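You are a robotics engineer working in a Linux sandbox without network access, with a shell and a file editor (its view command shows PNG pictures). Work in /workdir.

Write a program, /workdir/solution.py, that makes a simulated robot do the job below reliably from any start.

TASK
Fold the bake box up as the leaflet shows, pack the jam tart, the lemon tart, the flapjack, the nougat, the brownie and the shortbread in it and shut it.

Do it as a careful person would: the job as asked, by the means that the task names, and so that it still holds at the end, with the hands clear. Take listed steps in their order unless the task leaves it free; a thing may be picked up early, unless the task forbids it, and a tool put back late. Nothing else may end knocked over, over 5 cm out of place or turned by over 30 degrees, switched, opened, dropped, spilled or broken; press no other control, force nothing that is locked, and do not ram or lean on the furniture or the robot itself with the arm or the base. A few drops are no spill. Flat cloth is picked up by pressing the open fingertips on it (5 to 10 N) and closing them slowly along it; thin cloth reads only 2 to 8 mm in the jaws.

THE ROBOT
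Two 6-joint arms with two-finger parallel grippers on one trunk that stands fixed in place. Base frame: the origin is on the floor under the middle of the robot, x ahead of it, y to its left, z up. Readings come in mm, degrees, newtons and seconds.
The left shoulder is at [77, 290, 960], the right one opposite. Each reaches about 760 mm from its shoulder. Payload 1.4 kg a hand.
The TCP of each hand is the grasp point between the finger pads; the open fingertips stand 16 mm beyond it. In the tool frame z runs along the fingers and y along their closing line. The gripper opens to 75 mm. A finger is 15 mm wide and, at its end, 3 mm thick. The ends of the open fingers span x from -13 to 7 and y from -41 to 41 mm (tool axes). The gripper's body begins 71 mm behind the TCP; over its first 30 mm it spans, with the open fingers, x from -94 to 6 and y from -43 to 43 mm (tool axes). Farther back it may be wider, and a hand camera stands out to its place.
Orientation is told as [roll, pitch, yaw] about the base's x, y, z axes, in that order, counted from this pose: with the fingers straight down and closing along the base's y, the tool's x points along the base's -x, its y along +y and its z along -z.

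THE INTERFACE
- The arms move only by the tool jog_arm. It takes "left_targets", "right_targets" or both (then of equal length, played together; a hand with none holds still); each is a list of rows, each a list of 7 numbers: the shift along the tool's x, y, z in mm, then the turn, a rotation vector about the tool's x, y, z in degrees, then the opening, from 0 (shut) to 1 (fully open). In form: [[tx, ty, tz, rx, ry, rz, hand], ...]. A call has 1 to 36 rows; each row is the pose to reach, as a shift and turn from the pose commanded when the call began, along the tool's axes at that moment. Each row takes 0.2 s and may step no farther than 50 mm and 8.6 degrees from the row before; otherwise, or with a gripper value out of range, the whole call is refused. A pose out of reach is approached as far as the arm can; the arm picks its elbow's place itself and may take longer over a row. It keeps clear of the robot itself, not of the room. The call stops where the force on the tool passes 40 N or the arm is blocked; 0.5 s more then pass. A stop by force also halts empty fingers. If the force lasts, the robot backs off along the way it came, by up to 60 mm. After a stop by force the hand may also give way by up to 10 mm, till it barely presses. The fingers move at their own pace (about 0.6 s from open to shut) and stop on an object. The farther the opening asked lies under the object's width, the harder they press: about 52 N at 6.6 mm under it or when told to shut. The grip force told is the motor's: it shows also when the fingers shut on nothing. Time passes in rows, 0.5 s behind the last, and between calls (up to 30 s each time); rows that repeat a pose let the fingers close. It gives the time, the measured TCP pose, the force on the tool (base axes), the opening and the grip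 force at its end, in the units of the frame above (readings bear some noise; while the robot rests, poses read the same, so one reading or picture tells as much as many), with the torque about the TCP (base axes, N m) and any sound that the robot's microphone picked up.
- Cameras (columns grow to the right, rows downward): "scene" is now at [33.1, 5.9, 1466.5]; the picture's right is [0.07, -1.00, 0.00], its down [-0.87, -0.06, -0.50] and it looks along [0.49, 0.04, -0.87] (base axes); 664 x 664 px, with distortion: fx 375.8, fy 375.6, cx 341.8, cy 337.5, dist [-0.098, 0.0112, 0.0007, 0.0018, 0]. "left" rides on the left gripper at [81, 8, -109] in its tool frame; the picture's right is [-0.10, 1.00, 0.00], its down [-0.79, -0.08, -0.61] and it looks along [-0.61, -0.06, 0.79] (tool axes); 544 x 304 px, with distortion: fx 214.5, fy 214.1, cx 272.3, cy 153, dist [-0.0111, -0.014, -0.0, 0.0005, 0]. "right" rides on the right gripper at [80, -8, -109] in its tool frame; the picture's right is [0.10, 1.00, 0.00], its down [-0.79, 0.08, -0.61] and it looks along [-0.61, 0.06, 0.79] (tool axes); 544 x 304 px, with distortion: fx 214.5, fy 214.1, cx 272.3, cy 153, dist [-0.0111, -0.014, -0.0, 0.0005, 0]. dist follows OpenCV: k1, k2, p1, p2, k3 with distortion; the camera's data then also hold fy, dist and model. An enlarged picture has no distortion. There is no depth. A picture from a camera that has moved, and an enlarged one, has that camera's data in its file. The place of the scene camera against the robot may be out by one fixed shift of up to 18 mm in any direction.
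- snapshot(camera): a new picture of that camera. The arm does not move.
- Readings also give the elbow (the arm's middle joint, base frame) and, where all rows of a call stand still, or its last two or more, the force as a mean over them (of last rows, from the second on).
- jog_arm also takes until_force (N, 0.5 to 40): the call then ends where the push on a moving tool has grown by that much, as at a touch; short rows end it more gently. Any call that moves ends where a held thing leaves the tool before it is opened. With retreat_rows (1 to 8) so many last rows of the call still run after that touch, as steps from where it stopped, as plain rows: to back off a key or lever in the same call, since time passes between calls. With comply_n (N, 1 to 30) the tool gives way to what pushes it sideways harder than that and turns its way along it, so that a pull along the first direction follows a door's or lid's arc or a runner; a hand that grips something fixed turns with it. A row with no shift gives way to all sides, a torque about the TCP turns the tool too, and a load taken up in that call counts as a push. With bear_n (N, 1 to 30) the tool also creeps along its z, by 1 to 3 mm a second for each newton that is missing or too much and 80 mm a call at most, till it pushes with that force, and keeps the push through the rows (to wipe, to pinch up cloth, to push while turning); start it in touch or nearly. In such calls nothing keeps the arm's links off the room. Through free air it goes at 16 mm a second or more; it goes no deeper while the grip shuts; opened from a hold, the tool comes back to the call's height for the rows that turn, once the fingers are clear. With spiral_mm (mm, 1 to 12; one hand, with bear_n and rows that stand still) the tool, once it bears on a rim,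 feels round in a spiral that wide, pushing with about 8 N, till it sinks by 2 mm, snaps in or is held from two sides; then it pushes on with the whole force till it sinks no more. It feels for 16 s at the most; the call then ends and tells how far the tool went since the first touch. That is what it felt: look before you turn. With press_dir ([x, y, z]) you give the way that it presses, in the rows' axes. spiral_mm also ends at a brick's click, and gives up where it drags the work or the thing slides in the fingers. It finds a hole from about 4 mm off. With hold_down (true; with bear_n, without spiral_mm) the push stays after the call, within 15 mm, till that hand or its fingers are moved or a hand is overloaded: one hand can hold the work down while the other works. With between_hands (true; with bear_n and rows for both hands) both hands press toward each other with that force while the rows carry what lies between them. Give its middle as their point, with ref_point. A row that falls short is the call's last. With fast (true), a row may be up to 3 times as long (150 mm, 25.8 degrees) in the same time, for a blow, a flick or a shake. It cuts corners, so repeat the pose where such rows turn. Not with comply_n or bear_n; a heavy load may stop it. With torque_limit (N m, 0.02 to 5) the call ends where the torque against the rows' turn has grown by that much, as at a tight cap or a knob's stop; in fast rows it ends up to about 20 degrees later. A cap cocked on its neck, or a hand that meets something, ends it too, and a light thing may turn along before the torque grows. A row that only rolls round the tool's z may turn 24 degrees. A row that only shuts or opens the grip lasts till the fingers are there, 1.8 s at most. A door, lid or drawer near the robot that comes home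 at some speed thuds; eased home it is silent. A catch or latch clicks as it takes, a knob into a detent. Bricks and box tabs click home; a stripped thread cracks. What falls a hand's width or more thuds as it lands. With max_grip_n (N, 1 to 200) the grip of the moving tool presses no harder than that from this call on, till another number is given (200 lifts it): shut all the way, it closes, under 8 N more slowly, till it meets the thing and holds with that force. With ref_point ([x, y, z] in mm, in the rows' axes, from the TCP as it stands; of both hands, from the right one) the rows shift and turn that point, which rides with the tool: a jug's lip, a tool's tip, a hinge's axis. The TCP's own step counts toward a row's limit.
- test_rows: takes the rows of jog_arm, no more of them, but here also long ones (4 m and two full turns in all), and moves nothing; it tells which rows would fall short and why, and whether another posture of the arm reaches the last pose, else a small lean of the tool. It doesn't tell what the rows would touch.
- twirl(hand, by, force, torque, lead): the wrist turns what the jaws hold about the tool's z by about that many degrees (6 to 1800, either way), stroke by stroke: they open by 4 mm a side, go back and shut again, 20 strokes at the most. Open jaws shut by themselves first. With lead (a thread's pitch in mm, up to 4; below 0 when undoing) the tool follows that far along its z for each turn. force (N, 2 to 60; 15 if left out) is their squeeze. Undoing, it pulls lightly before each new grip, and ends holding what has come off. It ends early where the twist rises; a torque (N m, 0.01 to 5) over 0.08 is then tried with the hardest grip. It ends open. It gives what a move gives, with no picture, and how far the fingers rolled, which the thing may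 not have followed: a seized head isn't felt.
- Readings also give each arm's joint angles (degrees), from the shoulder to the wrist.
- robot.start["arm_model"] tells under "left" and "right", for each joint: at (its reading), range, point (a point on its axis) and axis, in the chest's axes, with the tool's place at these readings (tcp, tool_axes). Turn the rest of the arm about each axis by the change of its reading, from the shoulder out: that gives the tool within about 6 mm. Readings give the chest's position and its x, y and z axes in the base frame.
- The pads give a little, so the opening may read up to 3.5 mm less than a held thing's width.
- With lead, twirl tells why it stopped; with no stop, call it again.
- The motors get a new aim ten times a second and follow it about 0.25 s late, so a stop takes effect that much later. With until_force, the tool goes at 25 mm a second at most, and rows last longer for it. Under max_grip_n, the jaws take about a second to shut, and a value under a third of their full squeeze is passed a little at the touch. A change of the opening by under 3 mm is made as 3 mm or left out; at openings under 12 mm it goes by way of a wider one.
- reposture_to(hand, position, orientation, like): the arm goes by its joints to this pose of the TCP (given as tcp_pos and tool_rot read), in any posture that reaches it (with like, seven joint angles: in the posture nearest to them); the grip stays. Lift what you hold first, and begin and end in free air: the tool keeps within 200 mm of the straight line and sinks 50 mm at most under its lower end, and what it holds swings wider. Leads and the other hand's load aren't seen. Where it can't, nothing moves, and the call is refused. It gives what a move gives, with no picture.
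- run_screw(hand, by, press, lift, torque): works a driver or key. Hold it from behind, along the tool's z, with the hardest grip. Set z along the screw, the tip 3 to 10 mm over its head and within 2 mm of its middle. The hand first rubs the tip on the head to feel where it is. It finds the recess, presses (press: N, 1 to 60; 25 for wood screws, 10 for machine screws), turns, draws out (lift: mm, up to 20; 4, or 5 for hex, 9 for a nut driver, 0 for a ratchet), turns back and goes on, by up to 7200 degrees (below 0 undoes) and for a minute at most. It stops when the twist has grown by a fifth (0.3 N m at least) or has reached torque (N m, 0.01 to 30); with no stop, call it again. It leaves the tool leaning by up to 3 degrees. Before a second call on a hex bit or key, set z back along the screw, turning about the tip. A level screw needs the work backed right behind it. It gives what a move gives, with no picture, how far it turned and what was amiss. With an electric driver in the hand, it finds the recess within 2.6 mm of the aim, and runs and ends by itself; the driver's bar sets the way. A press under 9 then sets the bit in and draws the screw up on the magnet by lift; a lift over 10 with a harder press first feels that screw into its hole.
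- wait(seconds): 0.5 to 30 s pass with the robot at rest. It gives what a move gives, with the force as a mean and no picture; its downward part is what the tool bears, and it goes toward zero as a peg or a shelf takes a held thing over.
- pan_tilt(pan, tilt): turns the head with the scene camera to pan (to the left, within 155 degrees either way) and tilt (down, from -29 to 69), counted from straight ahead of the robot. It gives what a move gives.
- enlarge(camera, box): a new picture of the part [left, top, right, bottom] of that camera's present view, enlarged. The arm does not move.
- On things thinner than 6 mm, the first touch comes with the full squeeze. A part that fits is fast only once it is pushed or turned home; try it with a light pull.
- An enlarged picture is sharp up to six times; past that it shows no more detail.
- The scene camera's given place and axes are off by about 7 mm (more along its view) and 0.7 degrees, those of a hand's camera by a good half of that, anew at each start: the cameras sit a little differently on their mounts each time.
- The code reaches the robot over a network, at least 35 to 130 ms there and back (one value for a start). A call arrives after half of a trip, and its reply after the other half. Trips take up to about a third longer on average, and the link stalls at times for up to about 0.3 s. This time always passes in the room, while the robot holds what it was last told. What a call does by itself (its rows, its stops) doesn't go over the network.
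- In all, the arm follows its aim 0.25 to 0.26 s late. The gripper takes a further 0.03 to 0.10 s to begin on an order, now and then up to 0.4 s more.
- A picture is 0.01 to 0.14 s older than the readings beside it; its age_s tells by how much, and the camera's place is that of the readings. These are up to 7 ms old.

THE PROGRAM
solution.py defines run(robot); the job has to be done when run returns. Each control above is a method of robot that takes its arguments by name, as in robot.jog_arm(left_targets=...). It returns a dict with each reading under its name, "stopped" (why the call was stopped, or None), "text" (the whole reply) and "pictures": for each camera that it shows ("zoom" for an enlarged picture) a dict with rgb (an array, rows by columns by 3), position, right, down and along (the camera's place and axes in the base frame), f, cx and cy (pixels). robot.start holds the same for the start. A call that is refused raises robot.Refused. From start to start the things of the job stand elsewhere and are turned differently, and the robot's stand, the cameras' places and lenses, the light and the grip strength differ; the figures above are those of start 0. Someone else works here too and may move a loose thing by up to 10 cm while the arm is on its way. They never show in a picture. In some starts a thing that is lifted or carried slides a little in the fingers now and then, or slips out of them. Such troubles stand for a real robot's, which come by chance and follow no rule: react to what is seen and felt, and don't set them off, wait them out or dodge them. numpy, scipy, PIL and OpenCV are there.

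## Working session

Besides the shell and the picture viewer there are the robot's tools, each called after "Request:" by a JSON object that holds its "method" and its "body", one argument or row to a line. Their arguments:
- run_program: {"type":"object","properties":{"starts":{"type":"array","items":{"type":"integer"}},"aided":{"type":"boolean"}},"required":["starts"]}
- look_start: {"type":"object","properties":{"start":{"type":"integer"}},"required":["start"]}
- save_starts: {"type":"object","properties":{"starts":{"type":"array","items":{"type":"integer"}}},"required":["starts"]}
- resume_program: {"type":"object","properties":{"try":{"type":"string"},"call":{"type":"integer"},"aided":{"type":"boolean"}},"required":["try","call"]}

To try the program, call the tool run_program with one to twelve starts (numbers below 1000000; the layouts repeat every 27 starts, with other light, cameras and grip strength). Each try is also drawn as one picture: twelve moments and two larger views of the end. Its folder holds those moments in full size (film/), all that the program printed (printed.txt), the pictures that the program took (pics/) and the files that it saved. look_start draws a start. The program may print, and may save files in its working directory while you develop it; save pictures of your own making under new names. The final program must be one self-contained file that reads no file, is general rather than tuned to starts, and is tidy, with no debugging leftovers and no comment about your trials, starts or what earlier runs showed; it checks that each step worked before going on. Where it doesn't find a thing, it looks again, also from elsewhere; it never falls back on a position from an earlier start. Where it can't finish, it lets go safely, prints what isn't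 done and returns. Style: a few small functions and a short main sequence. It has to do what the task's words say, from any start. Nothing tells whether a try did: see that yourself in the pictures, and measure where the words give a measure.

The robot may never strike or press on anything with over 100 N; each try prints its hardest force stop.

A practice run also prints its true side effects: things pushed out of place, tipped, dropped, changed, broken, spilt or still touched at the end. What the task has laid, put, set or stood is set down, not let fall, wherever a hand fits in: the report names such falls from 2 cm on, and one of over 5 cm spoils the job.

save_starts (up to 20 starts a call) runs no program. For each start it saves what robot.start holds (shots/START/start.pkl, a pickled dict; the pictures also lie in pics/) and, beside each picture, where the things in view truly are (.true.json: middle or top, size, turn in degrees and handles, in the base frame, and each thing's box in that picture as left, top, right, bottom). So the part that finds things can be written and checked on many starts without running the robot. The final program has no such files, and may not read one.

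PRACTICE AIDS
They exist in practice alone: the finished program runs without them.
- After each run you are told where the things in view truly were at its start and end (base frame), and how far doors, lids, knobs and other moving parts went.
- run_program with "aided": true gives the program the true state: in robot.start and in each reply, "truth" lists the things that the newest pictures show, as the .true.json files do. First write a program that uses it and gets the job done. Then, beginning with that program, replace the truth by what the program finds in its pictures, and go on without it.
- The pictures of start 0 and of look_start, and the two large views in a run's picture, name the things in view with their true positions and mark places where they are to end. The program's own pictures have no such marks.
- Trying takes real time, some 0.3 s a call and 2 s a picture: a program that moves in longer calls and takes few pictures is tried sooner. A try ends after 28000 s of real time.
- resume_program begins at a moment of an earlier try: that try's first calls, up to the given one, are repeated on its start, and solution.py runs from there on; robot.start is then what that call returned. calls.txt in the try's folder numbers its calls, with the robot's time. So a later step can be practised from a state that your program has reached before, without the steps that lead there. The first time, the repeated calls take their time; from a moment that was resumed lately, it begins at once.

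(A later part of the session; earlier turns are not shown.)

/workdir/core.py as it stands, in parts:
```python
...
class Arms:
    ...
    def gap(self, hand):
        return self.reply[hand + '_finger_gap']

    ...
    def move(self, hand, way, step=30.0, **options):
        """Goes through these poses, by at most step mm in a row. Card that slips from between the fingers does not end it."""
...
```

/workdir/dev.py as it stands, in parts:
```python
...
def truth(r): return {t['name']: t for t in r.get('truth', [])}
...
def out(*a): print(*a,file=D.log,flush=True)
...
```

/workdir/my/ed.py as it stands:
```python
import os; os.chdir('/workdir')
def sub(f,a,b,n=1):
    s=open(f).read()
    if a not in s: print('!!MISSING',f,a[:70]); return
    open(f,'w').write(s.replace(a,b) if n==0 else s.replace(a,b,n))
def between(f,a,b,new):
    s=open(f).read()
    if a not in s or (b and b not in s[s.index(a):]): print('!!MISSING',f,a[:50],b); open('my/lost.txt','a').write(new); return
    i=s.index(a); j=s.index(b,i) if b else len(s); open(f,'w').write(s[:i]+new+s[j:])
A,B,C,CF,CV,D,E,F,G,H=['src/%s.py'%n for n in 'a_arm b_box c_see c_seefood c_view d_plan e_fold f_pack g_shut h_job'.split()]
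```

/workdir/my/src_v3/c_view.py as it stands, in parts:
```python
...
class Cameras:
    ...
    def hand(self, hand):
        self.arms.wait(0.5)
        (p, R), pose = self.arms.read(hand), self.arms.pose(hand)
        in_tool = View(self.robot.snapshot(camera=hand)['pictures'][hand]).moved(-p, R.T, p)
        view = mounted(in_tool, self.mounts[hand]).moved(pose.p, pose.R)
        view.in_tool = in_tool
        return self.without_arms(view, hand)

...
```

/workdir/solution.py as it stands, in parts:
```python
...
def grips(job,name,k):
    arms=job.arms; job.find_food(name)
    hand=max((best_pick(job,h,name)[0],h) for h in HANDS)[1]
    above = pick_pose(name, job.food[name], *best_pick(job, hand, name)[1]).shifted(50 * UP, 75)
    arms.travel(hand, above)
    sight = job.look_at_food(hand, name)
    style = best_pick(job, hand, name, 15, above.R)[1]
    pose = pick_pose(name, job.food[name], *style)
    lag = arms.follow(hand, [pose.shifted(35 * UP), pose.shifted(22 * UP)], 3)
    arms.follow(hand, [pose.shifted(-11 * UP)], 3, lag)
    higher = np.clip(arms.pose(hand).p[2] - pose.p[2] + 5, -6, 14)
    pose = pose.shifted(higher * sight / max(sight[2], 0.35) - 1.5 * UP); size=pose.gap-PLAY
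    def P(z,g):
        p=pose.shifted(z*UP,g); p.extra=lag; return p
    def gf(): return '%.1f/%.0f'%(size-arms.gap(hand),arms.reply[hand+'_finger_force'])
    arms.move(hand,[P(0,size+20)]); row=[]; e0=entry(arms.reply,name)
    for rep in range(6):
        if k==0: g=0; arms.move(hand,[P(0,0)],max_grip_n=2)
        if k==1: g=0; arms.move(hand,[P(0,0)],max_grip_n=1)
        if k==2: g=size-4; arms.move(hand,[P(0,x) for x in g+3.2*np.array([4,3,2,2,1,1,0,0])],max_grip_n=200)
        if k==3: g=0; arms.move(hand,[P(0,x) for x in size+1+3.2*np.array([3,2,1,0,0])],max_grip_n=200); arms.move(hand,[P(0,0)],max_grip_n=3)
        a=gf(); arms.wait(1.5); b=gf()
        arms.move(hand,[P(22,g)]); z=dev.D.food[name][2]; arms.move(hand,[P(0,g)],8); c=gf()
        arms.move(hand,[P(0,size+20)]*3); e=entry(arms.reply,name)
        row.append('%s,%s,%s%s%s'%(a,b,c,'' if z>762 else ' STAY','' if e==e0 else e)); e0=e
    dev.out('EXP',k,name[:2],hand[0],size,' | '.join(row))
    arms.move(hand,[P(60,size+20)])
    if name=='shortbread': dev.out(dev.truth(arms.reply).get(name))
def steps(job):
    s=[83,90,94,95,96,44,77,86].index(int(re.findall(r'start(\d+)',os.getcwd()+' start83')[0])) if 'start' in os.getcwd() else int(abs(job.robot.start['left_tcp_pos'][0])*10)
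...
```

Request:
{"method": "run_program", "body": {
  "starts": [83,90,94,95,96,44,77],
  "aided": true
}}

```text
start 83: the program ran to its end; ended at 521 s after 298 calls; force stops 0; side effects: bake flapjack broken; bake shortbread broken; picture: runs/074_start83/film.png
truly, at the start (base frame, mm): bake box middle [393.0, 192.0, 741.0], turned 7.0 degrees; jam tart middle [399.0, -97.0, 752.0], turned -138.0 degrees; bake box inside top [392.0, 194.0, 743.0], turned 7.0 degrees; lemon tart middle [339.0, -143.0, 752.0], turned -150.0 degrees; flapjack middle [444.0, -157.0, 753.0], turned -139.0 degrees; nougat middle [384.0, -203.0, 754.0], turned -146.0 degrees; brownie middle [489.0, -217.0, 754.0], turned -135.0 degrees; shortbread middle [429.0, -263.0, 752.0], turned -148.0 degrees; bake box left front ear middle [291.0, 77.0, 741.0], turned to -0.0 degrees (shut 90.0, open 0.0); bake box front wall middle [405.0, 92.0, 741.0], turned to -0.0 degrees (shut 90.0, open 0.0); bake box left side middle [278.0, 178.0, 741.0], turned to 0.0 degrees (shut 90.0, open 0.0); bake box wall top middle [408.0, 66.0, 741.0], turned to -0.0 degrees (shut 90.0, open 0.0); baking tray middle [414.0, -180.0, 744.0], turned -143.0 degrees; bake box inner wall middle [411.0, 40.0, 741.0], turned to 0.0 degrees (shut 90.0, open 0.0); bake box left back ear middle [267.0, 277.0, 741.0], turned to 0.0 degrees (shut 90.0, open 0.0); bake box back wall middle [381.0, 292.0, 741.0], turned to -0.0 degrees (shut 90.0, open 0.0)
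truly, at the end (base frame, mm): bake box middle [393.0, 192.0, 741.0], turned 7.0 degrees; jam tart middle [400.0, -102.0, 752.0], turned -136.0 degrees; bake box inside top [392.0, 194.0, 743.0], turned 7.0 degrees; lemon tart middle [345.0, -143.0, 752.0], turned -152.0 degrees; flapjack middle [449.0, -151.0, 753.0], turned -142.0 degrees; nougat middle [383.0, -205.0, 754.0], turned -146.0 degrees; brownie middle [488.0, -220.0, 754.0], turned -137.0 degrees; shortbread middle [433.0, -263.0, 752.0], turned -147.0 degrees; baking tray middle [414.0, -180.0, 744.0], turned -143.0 degrees; bake box lid flap middle [358.0, 476.0, 741.0], turned to 0.0 degrees (shut 90.0, open 0.0); bake box left lid wing middle [265.0, 376.0, 741.0], turned to 0.0 degrees (shut 90.0, open 0.0); bake box lid middle [369.0, 386.0, 741.0], turned to 0.0 degrees (shut 90.0, open 0.0); bake box inner wall middle [411.0, 40.0, 741.0], turned to 0.0 degrees (shut 90.0, open 0.0); bake box left back ear middle [267.0, 277.0, 741.0], turned to 0.0 degrees (shut 90.0, open 0.0); bake box wall top middle [408.0, 66.0, 741.0], turned to -0.0 degrees (shut 90.0, open 0.0); bake box right lid wing middle [473.0, 401.0, 741.0], turned to 0.0 degrees (shut 90.0, open 0.0)
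truly, parts that move: bake box left front ear turns from 90 (shut) to 0 (open) degrees: -0 at the start, -0 to -0 on the way, -0 at the end; bake box front wall turns from 90 (shut) to 0 (open) degrees: -0 at the start, -0 to -0 on the way, -0 at the end; bake box left side turns from 90 (shut) to 0 (open) degrees: 0 at the start, 0 to 0 on the way, 0 at the end; bake box wall top turns from 90 (shut) to 0 (open) degrees: -0 at the start, -0 to -0 on the way, -0 at the end; bake box inner wall turns from 90 (shut) to 0 (open) degrees: 0 at the start, 0 to 0 on the way, 0 at the end; bake box left back ear turns from 90 (shut) to 0 (open) degrees: 0 at the start, 0 to 0 on the way, 0 at the end; bake box back wall turns from 90 (shut) to 0 (open) degrees: -0 at the start, -0 to -0 on the way, -0 at the end; bake box left lid wing turns from 90 (shut) to 0 (open) degrees: 0 at the start, 0 to 0 on the way, 0 at the end

start 90: the program ran to its end; ended at 531 s after 307 calls; force stops 0; side effects: bake nougat broken; jam tart was let fall 2 cm into its place; picture: runs/074_start90/film.png
truly, at the start (base frame, mm): bake box middle [374.0, 188.0, 741.0], turned -71.0 degrees; jam tart middle [424.0, -38.0, 752.0], turned -85.0 degrees; bake box inside top [376.0, 189.0, 743.0], turned -71.0 degrees; lemon tart middle [424.0, -114.0, 752.0], turned -97.0 degrees; flapjack middle [499.0, -38.0, 753.0], turned -86.0 degrees; nougat middle [499.0, -114.0, 754.0], turned -93.0 degrees; brownie middle [574.0, -37.0, 754.0], turned -82.0 degrees; shortbread middle [574.0, -113.0, 752.0], turned -95.0 degrees; bake box inner wall middle [228.0, 139.0, 741.0], turned to -0.0 degrees (shut 90.0, open 0.0); bake box wall top middle [254.0, 148.0,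 741.0], turned to -0.0 degrees (shut 90.0, open 0.0); bake box right front ear middle [314.0, 46.0, 741.0], turned to -0.0 degrees (shut 90.0, open 0.0); bake box front wall middle [279.0, 156.0, 741.0], turned to -0.0 degrees (shut 90.0, open 0.0); bake box right side middle [411.0, 79.0, 741.0], turned to 0.0 degrees (shut 90.0, open 0.0); bake box left front ear middle [240.0, 264.0, 741.0], turned to -0.0 degrees (shut 90.0, open 0.0); baking tray middle [499.0, -76.0, 744.0], turned -90.0 degrees; bake box left side middle [337.0, 297.0, 741.0], turned to 0.0 degrees (shut 90.0, open 0.0)
truly, at the end (base frame, mm): bake box middle [374.0, 188.0, 741.0], turned -71.0 degrees; jam tart middle [434.0, -59.0, 752.0], turned -78.0 degrees; bake box inside top [376.0, 189.0, 743.0], turned -71.0 degrees; lemon tart middle [424.0, -115.0, 752.0], turned -95.0 degrees; flapjack middle [501.0, -36.0, 753.0], turned -84.0 degrees; nougat middle [503.0, -116.0, 754.0], turned -93.0 degrees; brownie middle [582.0, -64.0, 753.0], turned -86.0 degrees; shortbread middle [574.0, -115.0, 752.0], turned -94.0 degrees; baking tray middle [501.0, -76.0, 744.0], turned -89.0 degrees; bake box right back ear middle [505.0, 111.0, 741.0], turned to 0.0 degrees (shut 90.0, open 0.0); bake box right side middle [411.0, 79.0, 741.0], turned to 0.0 degrees (shut 90.0, open 0.0); bake box right lid wing middle [595.0, 152.0, 741.0], turned to 0.0 degrees (shut 90.0, open 0.0); bake box right front ear middle [314.0, 46.0, 741.0], turned to -0.0 degrees (shut 90.0, open 0.0); bake box left side middle [337.0, 297.0, 741.0], turned to 0.0 degrees (shut 90.0, open 0.0); bake box left front ear middle [240.0, 264.0, 741.0], turned to -0.0 degrees (shut 90.0, open 0.0); bake box back wall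 middle [469.0, 220.0, 741.0], turned to -0.0 degrees (shut 90.0, open 0.0)
truly, parts that move: bake box inner wall turns from 90 (shut) to 0 (open) degrees: -0 at the start, -0 to -0 on the way, -0 at the end; bake box wall top turns from 90 (shut) to 0 (open) degrees: -0 at the start, -0 to -0 on the way, -0 at the end; bake box right front ear turns from 90 (shut) to 0 (open) degrees: -0 at the start, -0 to -0 on the way, -0 at the end; bake box front wall turns from 90 (shut) to 0 (open) degrees: -0 at the start, -0 to -0 on the way, -0 at the end; bake box right side turns from 90 (shut) to 0 (open) degrees: 0 at the start, 0 to 0 on the way, 0 at the end; bake box left front ear turns from 90 (shut) to 0 (open) degrees: -0 at the start, -0 to -0 on the way, -0 at the end; bake box left side turns from 90 (shut) to 0 (open) degrees: 0 at the start, 0 to 0 on the way, 0 at the end; bake box left back ear turns from 90 (shut) to 0 (open) degrees: 0 at the start, 0 to 0 on the way, 0 at the end

start 94: the program ran to its end; ended at 536 s after 308 calls; force stops 0; side effects: bake jam tart broken; picture: runs/074_start94/film.png
truly, at the start (base frame, mm): bake box middle [485.0, 149.0, 741.0], turned -37.0 degrees; jam tart middle [536.0, -289.0, 752.0], turned 41.0 degrees; bake box inside top [486.0, 151.0, 743.0], turned -37.0 degrees; lemon tart middle [597.0, -244.0, 752.0], turned 29.0 degrees; flapjack middle [491.0, -229.0, 753.0], turned 40.0 degrees; nougat middle [553.0, -183.0, 754.0], turned 33.0 degrees; brownie middle [447.0, -168.0, 754.0], turned 44.0 degrees; shortbread middle [508.0, -123.0, 752.0], turned 31.0 degrees; bake box left front ear middle [331.0, 137.0, 741.0], turned to -0.0 degrees (shut 90.0, open 0.0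); bake box inner wall middle [392.0, 27.0, 741.0], turned to 0.0 degrees (shut 90.0, open 0.0); bake box wall top middle [408.0, 48.0, 741.0], turned to -0.0 degrees (shut 90.0, open 0.0); bake box front wall middle [424.0, 69.0, 741.0], turned to -0.0 degrees (shut 90.0, open 0.0); bake box left side middle [393.0, 219.0, 741.0], turned to 0.0 degrees (shut 90.0, open 0.0); bake box right front ear middle [514.0, -2.0, 741.0], turned to -0.0 degrees (shut 90.0, open 0.0); bake box left back ear middle [454.0, 298.0, 741.0], turned to 0.0 degrees (shut 90.0, open 0.0); bake box right side middle [576.0, 80.0, 741.0], turned to 0.0 degrees (shut 90.0, open 0.0)
truly, at the end (base frame, mm): bake box middle [485.0, 149.0, 741.0], turned -37.0 degrees; jam tart middle [535.0, -289.0, 752.0], turned 42.0 degrees; bake box inside top [486.0, 151.0, 743.0], turned -37.0 degrees; lemon tart middle [594.0, -245.0, 752.0], turned 28.0 degrees; flapjack middle [489.0, -229.0, 753.0], turned 40.0 degrees; nougat middle [550.0, -185.0, 754.0], turned 34.0 degrees; brownie middle [445.0, -169.0, 754.0], turned 45.0 degrees; shortbread middle [509.0, -122.0, 752.0], turned 30.0 degrees; baking tray middle [522.0, -206.0, 744.0], turned 36.0 degrees; bake box right front ear middle [514.0, -2.0, 741.0], turned to -0.0 degrees (shut 90.0, open 0.0); bake box inner wall middle [392.0, 27.0, 741.0], turned to 0.0 degrees (shut 90.0, open 0.0); bake box wall top middle [408.0, 48.0, 741.0], turned to -0.0 degrees (shut 90.0, open 0.0); bake box front wall middle [424.0, 69.0, 741.0], turned to -0.0 degrees (shut 90.0, open 0.0); bake box right side middle [576.0, 80.0, 741.0], turned to 0.0 degrees (shut 90.0, open 0.0); bake box right back ear middle [636.0, 159.0, 741.0], turned to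 0.0 degrees (shut 90.0, open 0.0); bake box left front ear middle [331.0, 137.0, 741.0], turned to -0.0 degrees (shut 90.0, open 0.0)
truly, parts that move: bake box left front ear turns from 90 (shut) to 0 (open) degrees: -0 at the start, -0 to -0 on the way, -0 at the end; bake box inner wall turns from 90 (shut) to 0 (open) degrees: 0 at the start, 0 to 0 on the way, 0 at the end; bake box wall top turns from 90 (shut) to 0 (open) degrees: -0 at the start, -0 to -0 on the way, -0 at the end; bake box front wall turns from 90 (shut) to 0 (open) degrees: -0 at the start, -0 to -0 on the way, -0 at the end; bake box left side turns from 90 (shut) to 0 (open) degrees: 0 at the start, 0 to 0 on the way, 0 at the end; bake box right front ear turns from 90 (shut) to 0 (open) degrees: -0 at the start, -0 to -0 on the way, -0 at the end; bake box left back ear turns from 90 (shut) to 0 (open) degrees: 0 at the start, 0 to 0 on the way, 0 at the end; bake box right side turns from 90 (shut) to 0 (open) degrees: 0 at the start, 0 to 0 on the way, 0 at the end

start 95: the program ran to its end; ended at 506 s after 303 calls; force stops 0; side effects: bake nougat broken; picture: runs/074_start95/film.png
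truly, at the start (base frame, mm): bake box middle [415.0, 113.0, 741.0], turned -61.0 degrees; jam tart middle [591.0, -198.0, 752.0], turned 150.0 degrees; bake box inside top [416.0, 114.0, 743.0], turned -61.0 degrees; lemon tart middle [529.0, -154.0, 752.0], turned 138.0 degrees; flapjack middle [548.0, -260.0, 753.0], turned 149.0 degrees; nougat middle [485.0, -216.0, 754.0], turned 142.0 degrees; brownie middle [504.0, -321.0, 754.0], turned 153.0 degrees; shortbread middle [442.0, -277.0, 752.0], turned 140.0 degrees; bake box inner wall middle [281.0, 39.0, 741.0], turned to 0.0 degrees (shut 90.0, open 0.0); bake box wall top middle [304.0, 52.0, 741.0], turned to -0.0 degrees (shut 90.0, open 0.0); bake box front wall middle [327.0, 65.0, 741.0], turned to -0.0 degrees (shut 90.0, open 0.0); bake box left front ear middle [270.0, 164.0, 741.0], turned to -0.0 degrees (shut 90.0, open 0.0); bake box right front ear middle [381.0, -37.0, 741.0], turned to -0.0 degrees (shut 90.0, open 0.0); bake box left side middle [359.0, 214.0, 741.0], turned to 0.0 degrees (shut 90.0, open 0.0); bake box right side middle [471.0, 13.0, 741.0], turned to 0.0 degrees (shut 90.0, open 0.0); baking tray middle [516.0, -238.0, 744.0], turned 145.0 degrees
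truly, at the end (base frame, mm): bake box middle [415.0, 113.0, 741.0], turned -61.0 degrees; jam tart middle [587.0, -199.0, 752.0], turned 148.0 degrees; bake box inside top [416.0, 114.0, 743.0], turned -61.0 degrees; lemon tart middle [528.0, -155.0, 752.0], turned 137.0 degrees; flapjack middle [546.0, -258.0, 753.0], turned 155.0 degrees; nougat middle [476.0, -208.0, 754.0], turned 156.0 degrees; brownie middle [506.0, -321.0, 754.0], turned 155.0 degrees; shortbread middle [447.0, -278.0, 752.0], turned 140.0 degrees; baking tray middle [517.0, -238.0, 744.0], turned 145.0 degrees; bake box right front ear middle [381.0, -37.0, 741.0], turned to -0.0 degrees (shut 90.0, open 0.0); bake box right side middle [471.0, 13.0, 741.0], turned to 0.0 degrees (shut 90.0, open 0.0); bake box inner wall middle [281.0, 39.0, 741.0], turned to 0.0 degrees (shut 90.0, open 0.0); bake box wall top middle [304.0, 52.0, 741.0], turned to -0.0 degrees (shut 90.0, open 0.0); bake box right back ear middle [558.0, 61.0, 741.0], turned to 0.0 degrees (shut 90.0, open 0.0); bake box front wall middle [327.0, 65.0, 741.0], turned to -0.0 degrees (shut 90.0, open 0.0); bake box left side middle [359.0, 214.0, 741.0], turned to 0.0 degrees (shut 90.0, open 0.0)
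truly, parts that move: bake box inner wall turns from 90 (shut) to 0 (open) degrees: 0 at the start, 0 to 0 on the way, 0 at the end; bake box wall top turns from 90 (shut) to 0 (open) degrees: -0 at the start, -0 to -0 on the way, -0 at the end; bake box front wall turns from 90 (shut) to 0 (open) degrees: -0 at the start, -0 to -0 on the way, -0 at the end; bake box left front ear turns from 90 (shut) to 0 (open) degrees: -0 at the start, -0 to -0 on the way, -0 at the end; bake box right front ear turns from 90 (shut) to 0 (open) degrees: -0 at the start, -0 to -0 on the way, -0 at the end; bake box left side turns from 90 (shut) to 0 (open) degrees: 0 at the start, 0 to 0 on the way, 0 at the end; bake box right side turns from 90 (shut) to 0 (open) degrees: 0 at the start, 0 to 0 on the way, 0 at the end; bake box left back ear turns from 90 (shut) to 0 (open) degrees: 0 at the start, 0 to 0 on the way, 0 at the end

start 96: the program ran to its end; ended at 508 s after 293 calls; force stops 0; side effects: bake flapjack broken; picture: runs/074_start96/film.png
truly, at the start (base frame, mm): bake box middle [397.0, 143.0, 741.0], turned -72.0 degrees; jam tart middle [355.0, -163.0, 752.0], turned -58.0 degrees; bake box inside top [399.0, 144.0, 743.0], turned -72.0 degrees; lemon tart middle [389.0, -231.0, 752.0], turned -70.0 degrees; flapjack middle [421.0, -129.0, 753.0], turned -59.0 degrees; nougat middle [456.0, -196.0, 754.0], turned -66.0 degrees; brownie middle [488.0, -94.0, 754.0], turned -55.0 degrees; shortbread middle [523.0, -162.0, 752.0], turned -68.0 degrees; bake box front wall middle [302.0, 112.0, 741.0], turned to -0.0 degrees (shut 90.0, open 0.0); bake box wall top middle [276.0, 103.0, 741.0], turned to -0.0 degrees (shut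 90.0, open 0.0); bake box inner wall middle [251.0, 95.0, 741.0], turned to 0.0 degrees (shut 90.0, open 0.0); baking tray middle [439.0, -162.0, 744.0], turned -63.0 degrees; bake box left front ear middle [264.0, 220.0, 741.0], turned to -0.0 degrees (shut 90.0, open 0.0); bake box right front ear middle [336.0, 2.0, 741.0], turned to -0.0 degrees (shut 90.0, open 0.0); bake box left side middle [361.0, 252.0, 741.0], turned to 0.0 degrees (shut 90.0, open 0.0); bake box right side middle [433.0, 34.0, 741.0], turned to 0.0 degrees (shut 90.0, open 0.0)
truly, at the end (base frame, mm): bake box middle [397.0, 143.0, 741.0], turned -72.0 degrees; jam tart middle [356.0, -163.0, 752.0], turned -55.0 degrees; bake box inside top [399.0, 144.0, 743.0], turned -72.0 degrees; lemon tart middle [392.0, -230.0, 752.0], turned -71.0 degrees; flapjack middle [420.0, -129.0, 753.0], turned -60.0 degrees; nougat middle [455.0, -199.0, 754.0], turned -65.0 degrees; brownie middle [486.0, -97.0, 754.0], turned -54.0 degrees; shortbread middle [525.0, -163.0, 752.0], turned -65.0 degrees; baking tray middle [439.0, -163.0, 744.0], turned -63.0 degrees; bake box right side middle [433.0, 34.0, 741.0], turned to 0.0 degrees (shut 90.0, open 0.0); bake box right back ear middle [528.0, 65.0, 741.0], turned to 0.0 degrees (shut 90.0, open 0.0); bake box right front ear middle [336.0, 2.0, 741.0], turned to -0.0 degrees (shut 90.0, open 0.0); bake box right lid wing middle [618.0, 105.0, 741.0], turned to 0.0 degrees (shut 90.0, open 0.0); bake box back wall middle [492.0, 174.0, 741.0], turned to -0.0 degrees (shut 90.0, open 0.0); bake box front wall middle [302.0, 112.0, 741.0], turned to -0.0 degrees (shut 90.0, open 0.0); bake box wall top middle [276.0, 103.0, 741.0], turned to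 -0.0 degrees (shut 90.0, open 0.0)
truly, parts that move: bake box front wall turns from 90 (shut) to 0 (open) degrees: -0 at the start, -0 to -0 on the way, -0 at the end; bake box wall top turns from 90 (shut) to 0 (open) degrees: -0 at the start, -0 to -0 on the way, -0 at the end; bake box inner wall turns from 90 (shut) to 0 (open) degrees: 0 at the start, 0 to 0 on the way, 0 at the end; bake box left front ear turns from 90 (shut) to 0 (open) degrees: -0 at the start, -0 to -0 on the way, -0 at the end; bake box right front ear turns from 90 (shut) to 0 (open) degrees: -0 at the start, -0 to -0 on the way, -0 at the end; bake box left side turns from 90 (shut) to 0 (open) degrees: 0 at the start, 0 to 0 on the way, 0 at the end; bake box right side turns from 90 (shut) to 0 (open) degrees: 0 at the start, 0 to 0 on the way, 0 at the end; bake box left back ear turns from 90 (shut) to 0 (open) degrees: 0 at the start, 0 to 0 on the way, 0 at the end

start 44: the program ran to its end; ended at 524 s after 297 calls; force stops 0; side effects: bake shortbread broken; picture: runs/074_start44/film.png
truly, at the start (base frame, mm): bake box middle [397.0, 229.0, 741.0], turned -106.0 degrees; jam tart middle [292.0, -103.0, 752.0], turned -76.0 degrees; bake box inside top [399.0, 228.0, 743.0], turned -106.0 degrees; lemon tart middle [304.0, -178.0, 752.0], turned -88.0 degrees; flapjack middle [367.0, -92.0, 753.0], turned -77.0 degrees; nougat middle [378.0, -167.0, 754.0], turned -84.0 degrees; brownie middle [441.0, -80.0, 754.0], turned -73.0 degrees; shortbread middle [452.0, -155.0, 752.0], turned -86.0 degrees; bake box right front ear middle [266.0, 147.0, 741.0], turned to -0.0 degrees (shut 90.0, open 0.0); bake box right side middle [365.0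, 118.0, 741.0], turned to 0.0 degrees (shut 90.0, open 0.0); bake box front wall middle [301.0, 257.0, 741.0], turned to -0.0 degrees (shut 90.0, open 0.0); bake box wall top middle [275.0, 264.0, 741.0], turned to -0.0 degrees (shut 90.0, open 0.0); bake box right back ear middle [461.0, 91.0, 741.0], turned to 0.0 degrees (shut 90.0, open 0.0); bake box inner wall middle [249.0, 272.0, 741.0], turned to 0.0 degrees (shut 90.0, open 0.0); bake box back wall middle [493.0, 201.0, 741.0], turned to -0.0 degrees (shut 90.0, open 0.0); baking tray middle [372.0, -129.0, 744.0], turned -81.0 degrees
truly, at the end (base frame, mm): bake box middle [397.0, 229.0, 741.0], turned -106.0 degrees; jam tart middle [293.0, -103.0, 752.0], turned -78.0 degrees; bake box inside top [399.0, 228.0, 743.0], turned -106.0 degrees; lemon tart middle [306.0, -178.0, 752.0], turned -85.0 degrees; flapjack middle [366.0, -92.0, 753.0], turned -80.0 degrees; nougat middle [358.0, -169.0, 754.0], turned -84.0 degrees; brownie middle [456.0, -115.0, 754.0], turned -75.0 degrees; shortbread middle [454.0, -161.0, 752.0], turned -84.0 degrees; baking tray middle [372.0, -129.0, 744.0], turned -81.0 degrees; bake box right back ear middle [461.0, 91.0, 741.0], turned to 0.0 degrees (shut 90.0, open 0.0); bake box right lid wing middle [558.0, 73.0, 741.0], turned to 0.0 degrees (shut 90.0, open 0.0); bake box right side middle [365.0, 118.0, 741.0], turned to 0.0 degrees (shut 90.0, open 0.0); bake box left front ear middle [331.0, 368.0, 741.0], turned to -0.0 degrees (shut 90.0, open 0.0); bake box inner wall middle [249.0, 272.0, 741.0], turned to 0.0 degrees (shut 90.0, open 0.0); bake box wall top middle [275.0, 264.0, 741.0], turned to -0.0 degrees (shut 90.0, open 0.0); bake box left side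 middle [429.0, 339.0, 741.0], turned to 0.0 degrees (shut 90.0, open 0.0)
truly, parts that move: bake box right front ear turns from 90 (shut) to 0 (open) degrees: -0 at the start, -0 to -0 on the way, -0 at the end; bake box right side turns from 90 (shut) to 0 (open) degrees: 0 at the start, 0 to 0 on the way, 0 at the end; bake box front wall turns from 90 (shut) to 0 (open) degrees: -0 at the start, -0 to -0 on the way, -0 at the end; bake box wall top turns from 90 (shut) to 0 (open) degrees: -0 at the start, -0 to -0 on the way, -0 at the end; bake box right back ear turns from 90 (shut) to 0 (open) degrees: 0 at the start, 0 to 0 on the way, 0 at the end; bake box inner wall turns from 90 (shut) to 0 (open) degrees: 0 at the start, 0 to 0 on the way, 0 at the end; bake box back wall turns from 90 (shut) to 0 (open) degrees: -0 at the start, -0 to -0 on the way, -0 at the end; bake box left front ear turns from 90 (shut) to 0 (open) degrees: -0 at the start, -0 to -0 on the way, -0 at the end

start 77: the program ran to its end; ended at 526 s after 312 calls; force stops 0; side effects: bake brownie broken; shortbread was let fall 2 cm into its place; picture: runs/074_start77/film.png
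truly, at the start (base frame, mm): bake box middle [453.0, 111.0, 741.0], turned 4.0 degrees; jam tart middle [549.0, -159.0, 752.0], turned -133.0 degrees; bake box inside top [453.0, 113.0, 743.0], turned 4.0 degrees; lemon tart middle [493.0, -211.0, 752.0], turned -145.0 degrees; flapjack middle [599.0, -215.0, 753.0], turned -134.0 degrees; nougat middle [543.0, -266.0, 754.0], turned -141.0 degrees; brownie middle [650.0, -270.0, 754.0], turned -130.0 degrees; shortbread middle [594.0, -321.0, 752.0], turned -143.0 degrees; bake box left front ear middle [346.0, 0.0, 741.0], turned to -0.0 degrees (shut 90.0, open 0.0); bake box left side middle [338.0, 102.0, 741.0], turned to 0.0 degrees (shut 90.0, open 0.0); bake box left back ear middle [331.0, 202.0, 741.0], turned to 0.0 degrees (shut 90.0, open 0.0); bake box front wall middle [461.0, 11.0, 741.0], turned to -0.0 degrees (shut 90.0, open 0.0); bake box wall top middle [463.0, -16.0, 741.0], turned to -0.0 degrees (shut 90.0, open 0.0); bake box inner wall middle [465.0, -42.0, 741.0], turned to 0.0 degrees (shut 90.0, open 0.0); bake box back wall middle [445.0, 211.0, 741.0], turned to -0.0 degrees (shut 90.0, open 0.0); baking tray middle [571.0, -240.0, 744.0], turned -138.0 degrees
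truly, at the end (base frame, mm): bake box middle [453.0, 111.0, 741.0], turned 4.0 degrees; jam tart middle [548.0, -161.0, 752.0], turned -132.0 degrees; bake box inside top [453.0, 113.0, 743.0], turned 4.0 degrees; lemon tart middle [494.0, -212.0, 752.0], turned -145.0 degrees; flapjack middle [572.0, -220.0, 753.0], turned -137.0 degrees; nougat middle [533.0, -248.0, 753.0], turned -140.0 degrees; brownie middle [653.0, -263.0, 754.0], turned -132.0 degrees; shortbread middle [601.0, -291.0, 752.0], turned -144.0 degrees; baking tray middle [572.0, -240.0, 744.0], turned -138.0 degrees; bake box inner wall middle [465.0, -42.0, 741.0], turned to 0.0 degrees (shut 90.0, open 0.0); bake box lid flap middle [431.0, 396.0, 741.0], turned to 0.0 degrees (shut 90.0, open 0.0); bake box left lid wing middle [333.0, 301.0, 741.0], turned to 0.0 degrees (shut 90.0, open 0.0); bake box wall top middle [463.0, -16.0, 741.0], turned to -0.0 degrees (shut 90.0, open 0.0); bake box right front ear middle [576.0, 18.0, 741.0], turned to -0.0 degrees (shut 90.0, open 0.0); bake box front wall middle [461.0, 11.0, 741.0], turned to -0.0 degrees (shut 90.0, open 0.0); bake box lid middle [438.0, 306.0, 741.0], turned to 0.0 degrees (shut 90.0, open 0.0)
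truly, parts that move: bake box left front ear turns from 90 (shut) to 0 (open) degrees: -0 at the start, -0 to -0 on the way, -0 at the end; bake box left side turns from 90 (shut) to 0 (open) degrees: 0 at the start, 0 to 0 on the way, 0 at the end; bake box left back ear turns from 90 (shut) to 0 (open) degrees: 0 at the start, 0 to 0 on the way, 0 at the end; bake box front wall turns from 90 (shut) to 0 (open) degrees: -0 at the start, -0 to -0 on the way, -0 at the end; bake box wall top turns from 90 (shut) to 0 (open) degrees: -0 at the start, -0 to -0 on the way, -0 at the end; bake box inner wall turns from 90 (shut) to 0 (open) degrees: 0 at the start, 0 to 0 on the way, 0 at the end; bake box back wall turns from 90 (shut) to 0 (open) degrees: -0 at the start, -0 to -0 on the way, -0 at the end; bake box lid flap turns from 90 (shut) to 0 (open) degrees: 0 at the start, 0 to 0 on the way, 0 at the end
```

```bash
cd /workdir; grep -H EXP runs/074_*/log.txt | sed 's/runs.074_start//; s/.log.txt:EXP//' | sort -k2,2 -k3,3 | awk '{printf "%s %s %s %s %d:",$1,$2,$3,$4,$5; for(i=6;i<=NF;i++){ if($i!="|"){n=split($i,a,","); if(n==3){split(a[2],b,"/"); split(a[3],c,"/"); printf " %s%s",a[2],(c[1]-b[1]>0.4||b[1]-c[1]>0.4)?">" a[3]:""} else printf " %s",$i}} print ""}' | cut -c1-200; grep -h "^{" runs/074_start83/log.txt
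```

```text
83 0 br r 38: 3.0/2 3.2/3 2.0/2 3.2/3 2.0/2 3.2/2
96 0 br r 38: 2.7/2 4.4/4 3.0/2 3.4/3 4.1/4 4.4/4
77 0 fl r 36: 3.3/3 6.0/5 3.3/2 5.0/4 5.0/4 5.6/5
94 0 fl r 36: 3.4/3 0.9/3>4.0/14 0.2/2 4.9/5 0.4/2 0.8/3
83 0 ja r 41: 1.6/2 4.0/3 1.9/2 4.0/4 4.0/3 4.3/3
96 0 ja r 42: 4.9/3 3.5/1 5.6/4 3.2/2 3.9/2 4.9/4
95 0 le r 41: 3.2/2 2.0/1 5.0/4 5.3/4 2.0/2 5.9/5
44 0 no r 30: 4.1/5 3.1/3 3.1/3 4.8/6 0.3/3 0.6/3>30.0/0 STAY{'size': [40.0, 30.0, 20.0], 'foot_top_z': [742.0, 762.0]}
90 0 no r 30: 4.2/5 1.9/1 3.1/3 4.4/5 8.4/21>7.7/7 6.3/3
95 0 sh r 28: 6.4/6>5.8/5 3.4/2 3.7/2 3.4/1 5.5/5 3.7/2
44 1 br r 38: 2.7/2 1.6/1 0.6/1>4.1/2 0.9/1>38.0/9 STAY{'size': [38.0, 38.0, 20.0], 'foot_top_z': [742.0, 762.0]} 16.3/1>38.0/0 STAY{'size': [38.0, 38.0, 20.0], 'foot_top_z': [743.0, 763.0]} 38.0/32 S
90 1 br r 38: 1.9/1 0.4/2 0.4/2>38.0/0 STAY{'size': [38.0, 38.0, 20.0], 'foot_top_z': [743.0, 762.0]} 38.0/30 STAY 38.0/27 STAY{'size': [38.0, 38.0, 20.0], 'foot_top_z': [742.0, 762.0]} 38.0/36 STAY{'
95 1 fl r 36: 3.6/2 3.9/3 0.9/0>4.8/4 1.8/1 1.5/1 3.9/2
44 1 ja r 42: 1.8/1 4.2/2 5.6/4 4.2/3 2.1/1 4.6/3
90 1 ja r 41: 0.9/1 0.9/0 0.7/0 3.6/3 0.7/1>41.0/44 STAY{'size': [42.0, 41.0, 17.0], 'foot_top_z': [743.0, 760.0]} 36.4/1>41.0/27 STAY{'size': [42.0, 41.0, 17.0], 'foot_top_z': [739.0, 773.0]}
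83 1 le r 42: 3.8/2 3.6/2>38.6/3 STAY{'size': [42.0, 41.0, 17.0], 'foot_top_z': [743.0, 760.0]} 42.0/7 STAY{'size': [42.0, 41.0, 17.0], 'foot_top_z': [742.0, 760.0]} 42.0/44 STAY 42.0/27 STAY 42.0/36 
96 1 le r 41: 3.2/3 1.1/1 0.8/1 0.8/0 0.8/1 5.0/5
77 1 no r 30: 1.0/1 0.6/1 1.9/2 1.9/1 0.6/1>30.0/34 STAY{'size': [40.0, 30.0, 20.0], 'foot_top_z': [742.0, 762.0]} 30.0/10 STAY
94 1 no r 30: 0.9/1 1.7/2 0.6/12 0.8/0 0.8/1 0.4/1
83 1 sh r 28: 1.6/1 3.8/4 7.4/7>6.9/6 7.6/6 6.2/3 6.4/3
96 1 sh r 28: 1.4/2>1.8/2 4.6/5 4.2/5 4.2/4 2.1/1 3.2/4
77 2 br r 38: 4.3/3 3.7/0 3.7/0 STAY{'size': [38.0, 38.0, 20.0], 'foot_top_z': [742.0, 773.0]} 3.7/0 STAY{'size': [38.0, 38.0, 20.0], 'foot_top_z': [744.0, 764.0]} 3.7/0 STAY 3.7/0 STAY{'size': [38.0,
94 2 br r 38: 4.9/5 5.8/6 5.1/4 5.8/6 3.9/3 5.8/5
83 2 fl r 36: 5.0/5 4.8/5 3.6/1>4.3/0 4.3/1 3.8/1 2.9/0 STAY
96 2 fl r 36: 3.8/0 4.2/2 4.2/1 4.2/1 4.2/0 4.2/1>3.8/2
77 2 ja r 41: 5.0/4 5.0/4>5.4/3 5.4/3 4.4/3 4.0/3 4.4/3
94 2 ja r 41: 5.6/5 5.6/5 5.6/5 3.8/1 5.2/3 4.1/1
44 2 le r 42: 3.5/1 5.6/2 5.6/2 5.6/2 5.6/2 10.9/15>3.9/0
90 2 le r 42: 4.6/2 5.5/3 4.2/1 3.8/1 3.6/1 3.6/0
95 2 no r 30: 5.4/7 3.6/1 3.9/0 STAY{'size': [40.0, 30.0, 20.0], 'foot_top_z': [742.0, 777.0]} 3.9/0 STAY{'size': [40.0, 30.0, 20.0], 'foot_top_z': [744.0, 764.0]} 5.1/5 3.6/0 STAY{'size': [40.0, 30.0
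44 2 sh r 28: 5.2/8 4.2/0 STAY 4.2/0 STAY 4.2/0 STAY{'size': [44.0, 28.0, 17.0], 'foot_top_z': [741.0, 770.0]} 3.9/0 STAY{'size': [44.0, 28.0, 17.0], 'foot_top_z': [744.0, 761.0]} 3.9/0 STAY
90 2 sh r 28: 4.3/5 4.3/5 3.4/3 4.1/2 4.1/1 3.9/1
95 3 br r 38: 4.1/3 5.9/5 5.6/4 5.9/5 5.0/4 5.9/5
44 3 fl r 36: 2.8/2 5.2/5 2.8/2 4.5/4 5.2/6 2.8/2
90 3 fl r 36: 5.3/5 2.8/2 5.6/6 1.4/2>33.1/0 4.7/4 4.5/4
95 3 ja r 41: 5.0/3 5.6/4 5.0/3 5.0/3 6.5/5 6.8/5
77 3 le r 41: 7.0/6 5.0/4 7.0/6 6.4/5 4.0/3 3.7/2
94 3 le r 41: 3.4/2 4.1/4 6.2/6 2.9/2 5.0/4 5.0/4
83 3 no r 30: 1.9/2>5.0/7 2.6/3 5.0/7 5.3/6 3.1/3 3.8/3
96 3 no r 30: 2.4/2 4.5/7 2.4/3 1.7/2 2.4/2 2.0/2
77 3 sh r 28: 2.3/3>28.0/32{'size': [44.0, 28.0, 17.0], 'foot_top_z': [743.0, 760.0]} 28.0/30 STAY 28.0/14 STAY 28.0/11 STAY 28.0/30 STAY 28.0/30 STAY
94 3 sh r 28: 1.5/2 2.9/3 2.4/3 1.9/3 2.5/2 2.1/2
{'name': 'shortbread', 'centre': [433.0, -263.0, 752.0], 'size': [44.0, 28.0, 17.0], 'yaw': -147.0, 'tilt': 0, 'foot_top_z': [744.0, 761.0]}
```

```bash
cd /workdir; PYTHONPATH=my python3 - <<'E'
from ed import *
between('solution.py',"    for rep in range(6):","    arms.move(hand,[P(60",'''    start=size+(4 if k==2 else 1)
    arms.move(hand,[P(0,start+7)]*2+[P(0,start)],max_grip_n=200)
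    for rep in range(30):
        if k==2: g=size-2.6; arms.move(hand,[P(0,g)])
        else:
            arms.move(hand,[P(0,0)]*2,max_grip_n=3-k); g=arms.gap(hand)-.4
        a=gf()
        if g<size-14: row.append('GONE'); break
        arms.move(hand,[P(0,g),P(12,g)],max_grip_n=200); z=dev.truth(arms.reply).get(name,{}).get('foot_top_z',[999])[0]; c=gf()
        arms.move(hand,[P(0,g)]*2+[P(0,start+7)]*2+[P(0,start)])
        row.append('%s,%s,%d'%(a,c,z-744))
    dev.out('EXP',k,name[:2],hand[0],size,' '.join(row))
''')
sub('solution.py',"(i+s)%4","(i+s)%3")
sub('solution.py',"arms.move(hand,[P(60,size+20)])","arms.move(hand,[P(0,size+20)]*2+[P(60,size+20)])")
sub('solution.py',"    if name=='shortbread': dev.out(dev.truth(arms.reply).get(name))\n","")
E
cat > my/ex.py <<'E'
import glob,sys,numpy as np
R=[]
for f in glob.glob('/workdir/runs/%03d_*/log.txt'%int(sys.argv[1])):
    for l in open(f):
        if l.startswith('EXP'):
            w=l.split(); d=np.array([[float(x) for x in t.replace('/',',').split(',')] for t in w[5:] if ',' in t])
            R.append('%s %s %s%s n%d first %.1f-%.1f held %s fmax %.0f stay %d %s'%(w[1],w[2],f.split('start')[1][:2],w[3],len(d),d[:,0].min(),d[:,0].max(),''.join('%x'%min(15,max(0,round(x))) for x in d[:,2]),d[:,1].max(),(d[:,4]<3).sum(),w[-1]*(w[-1]=='GONE')))
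print('\n'.join(sorted(R)))
E
```

```text
(no output)
```

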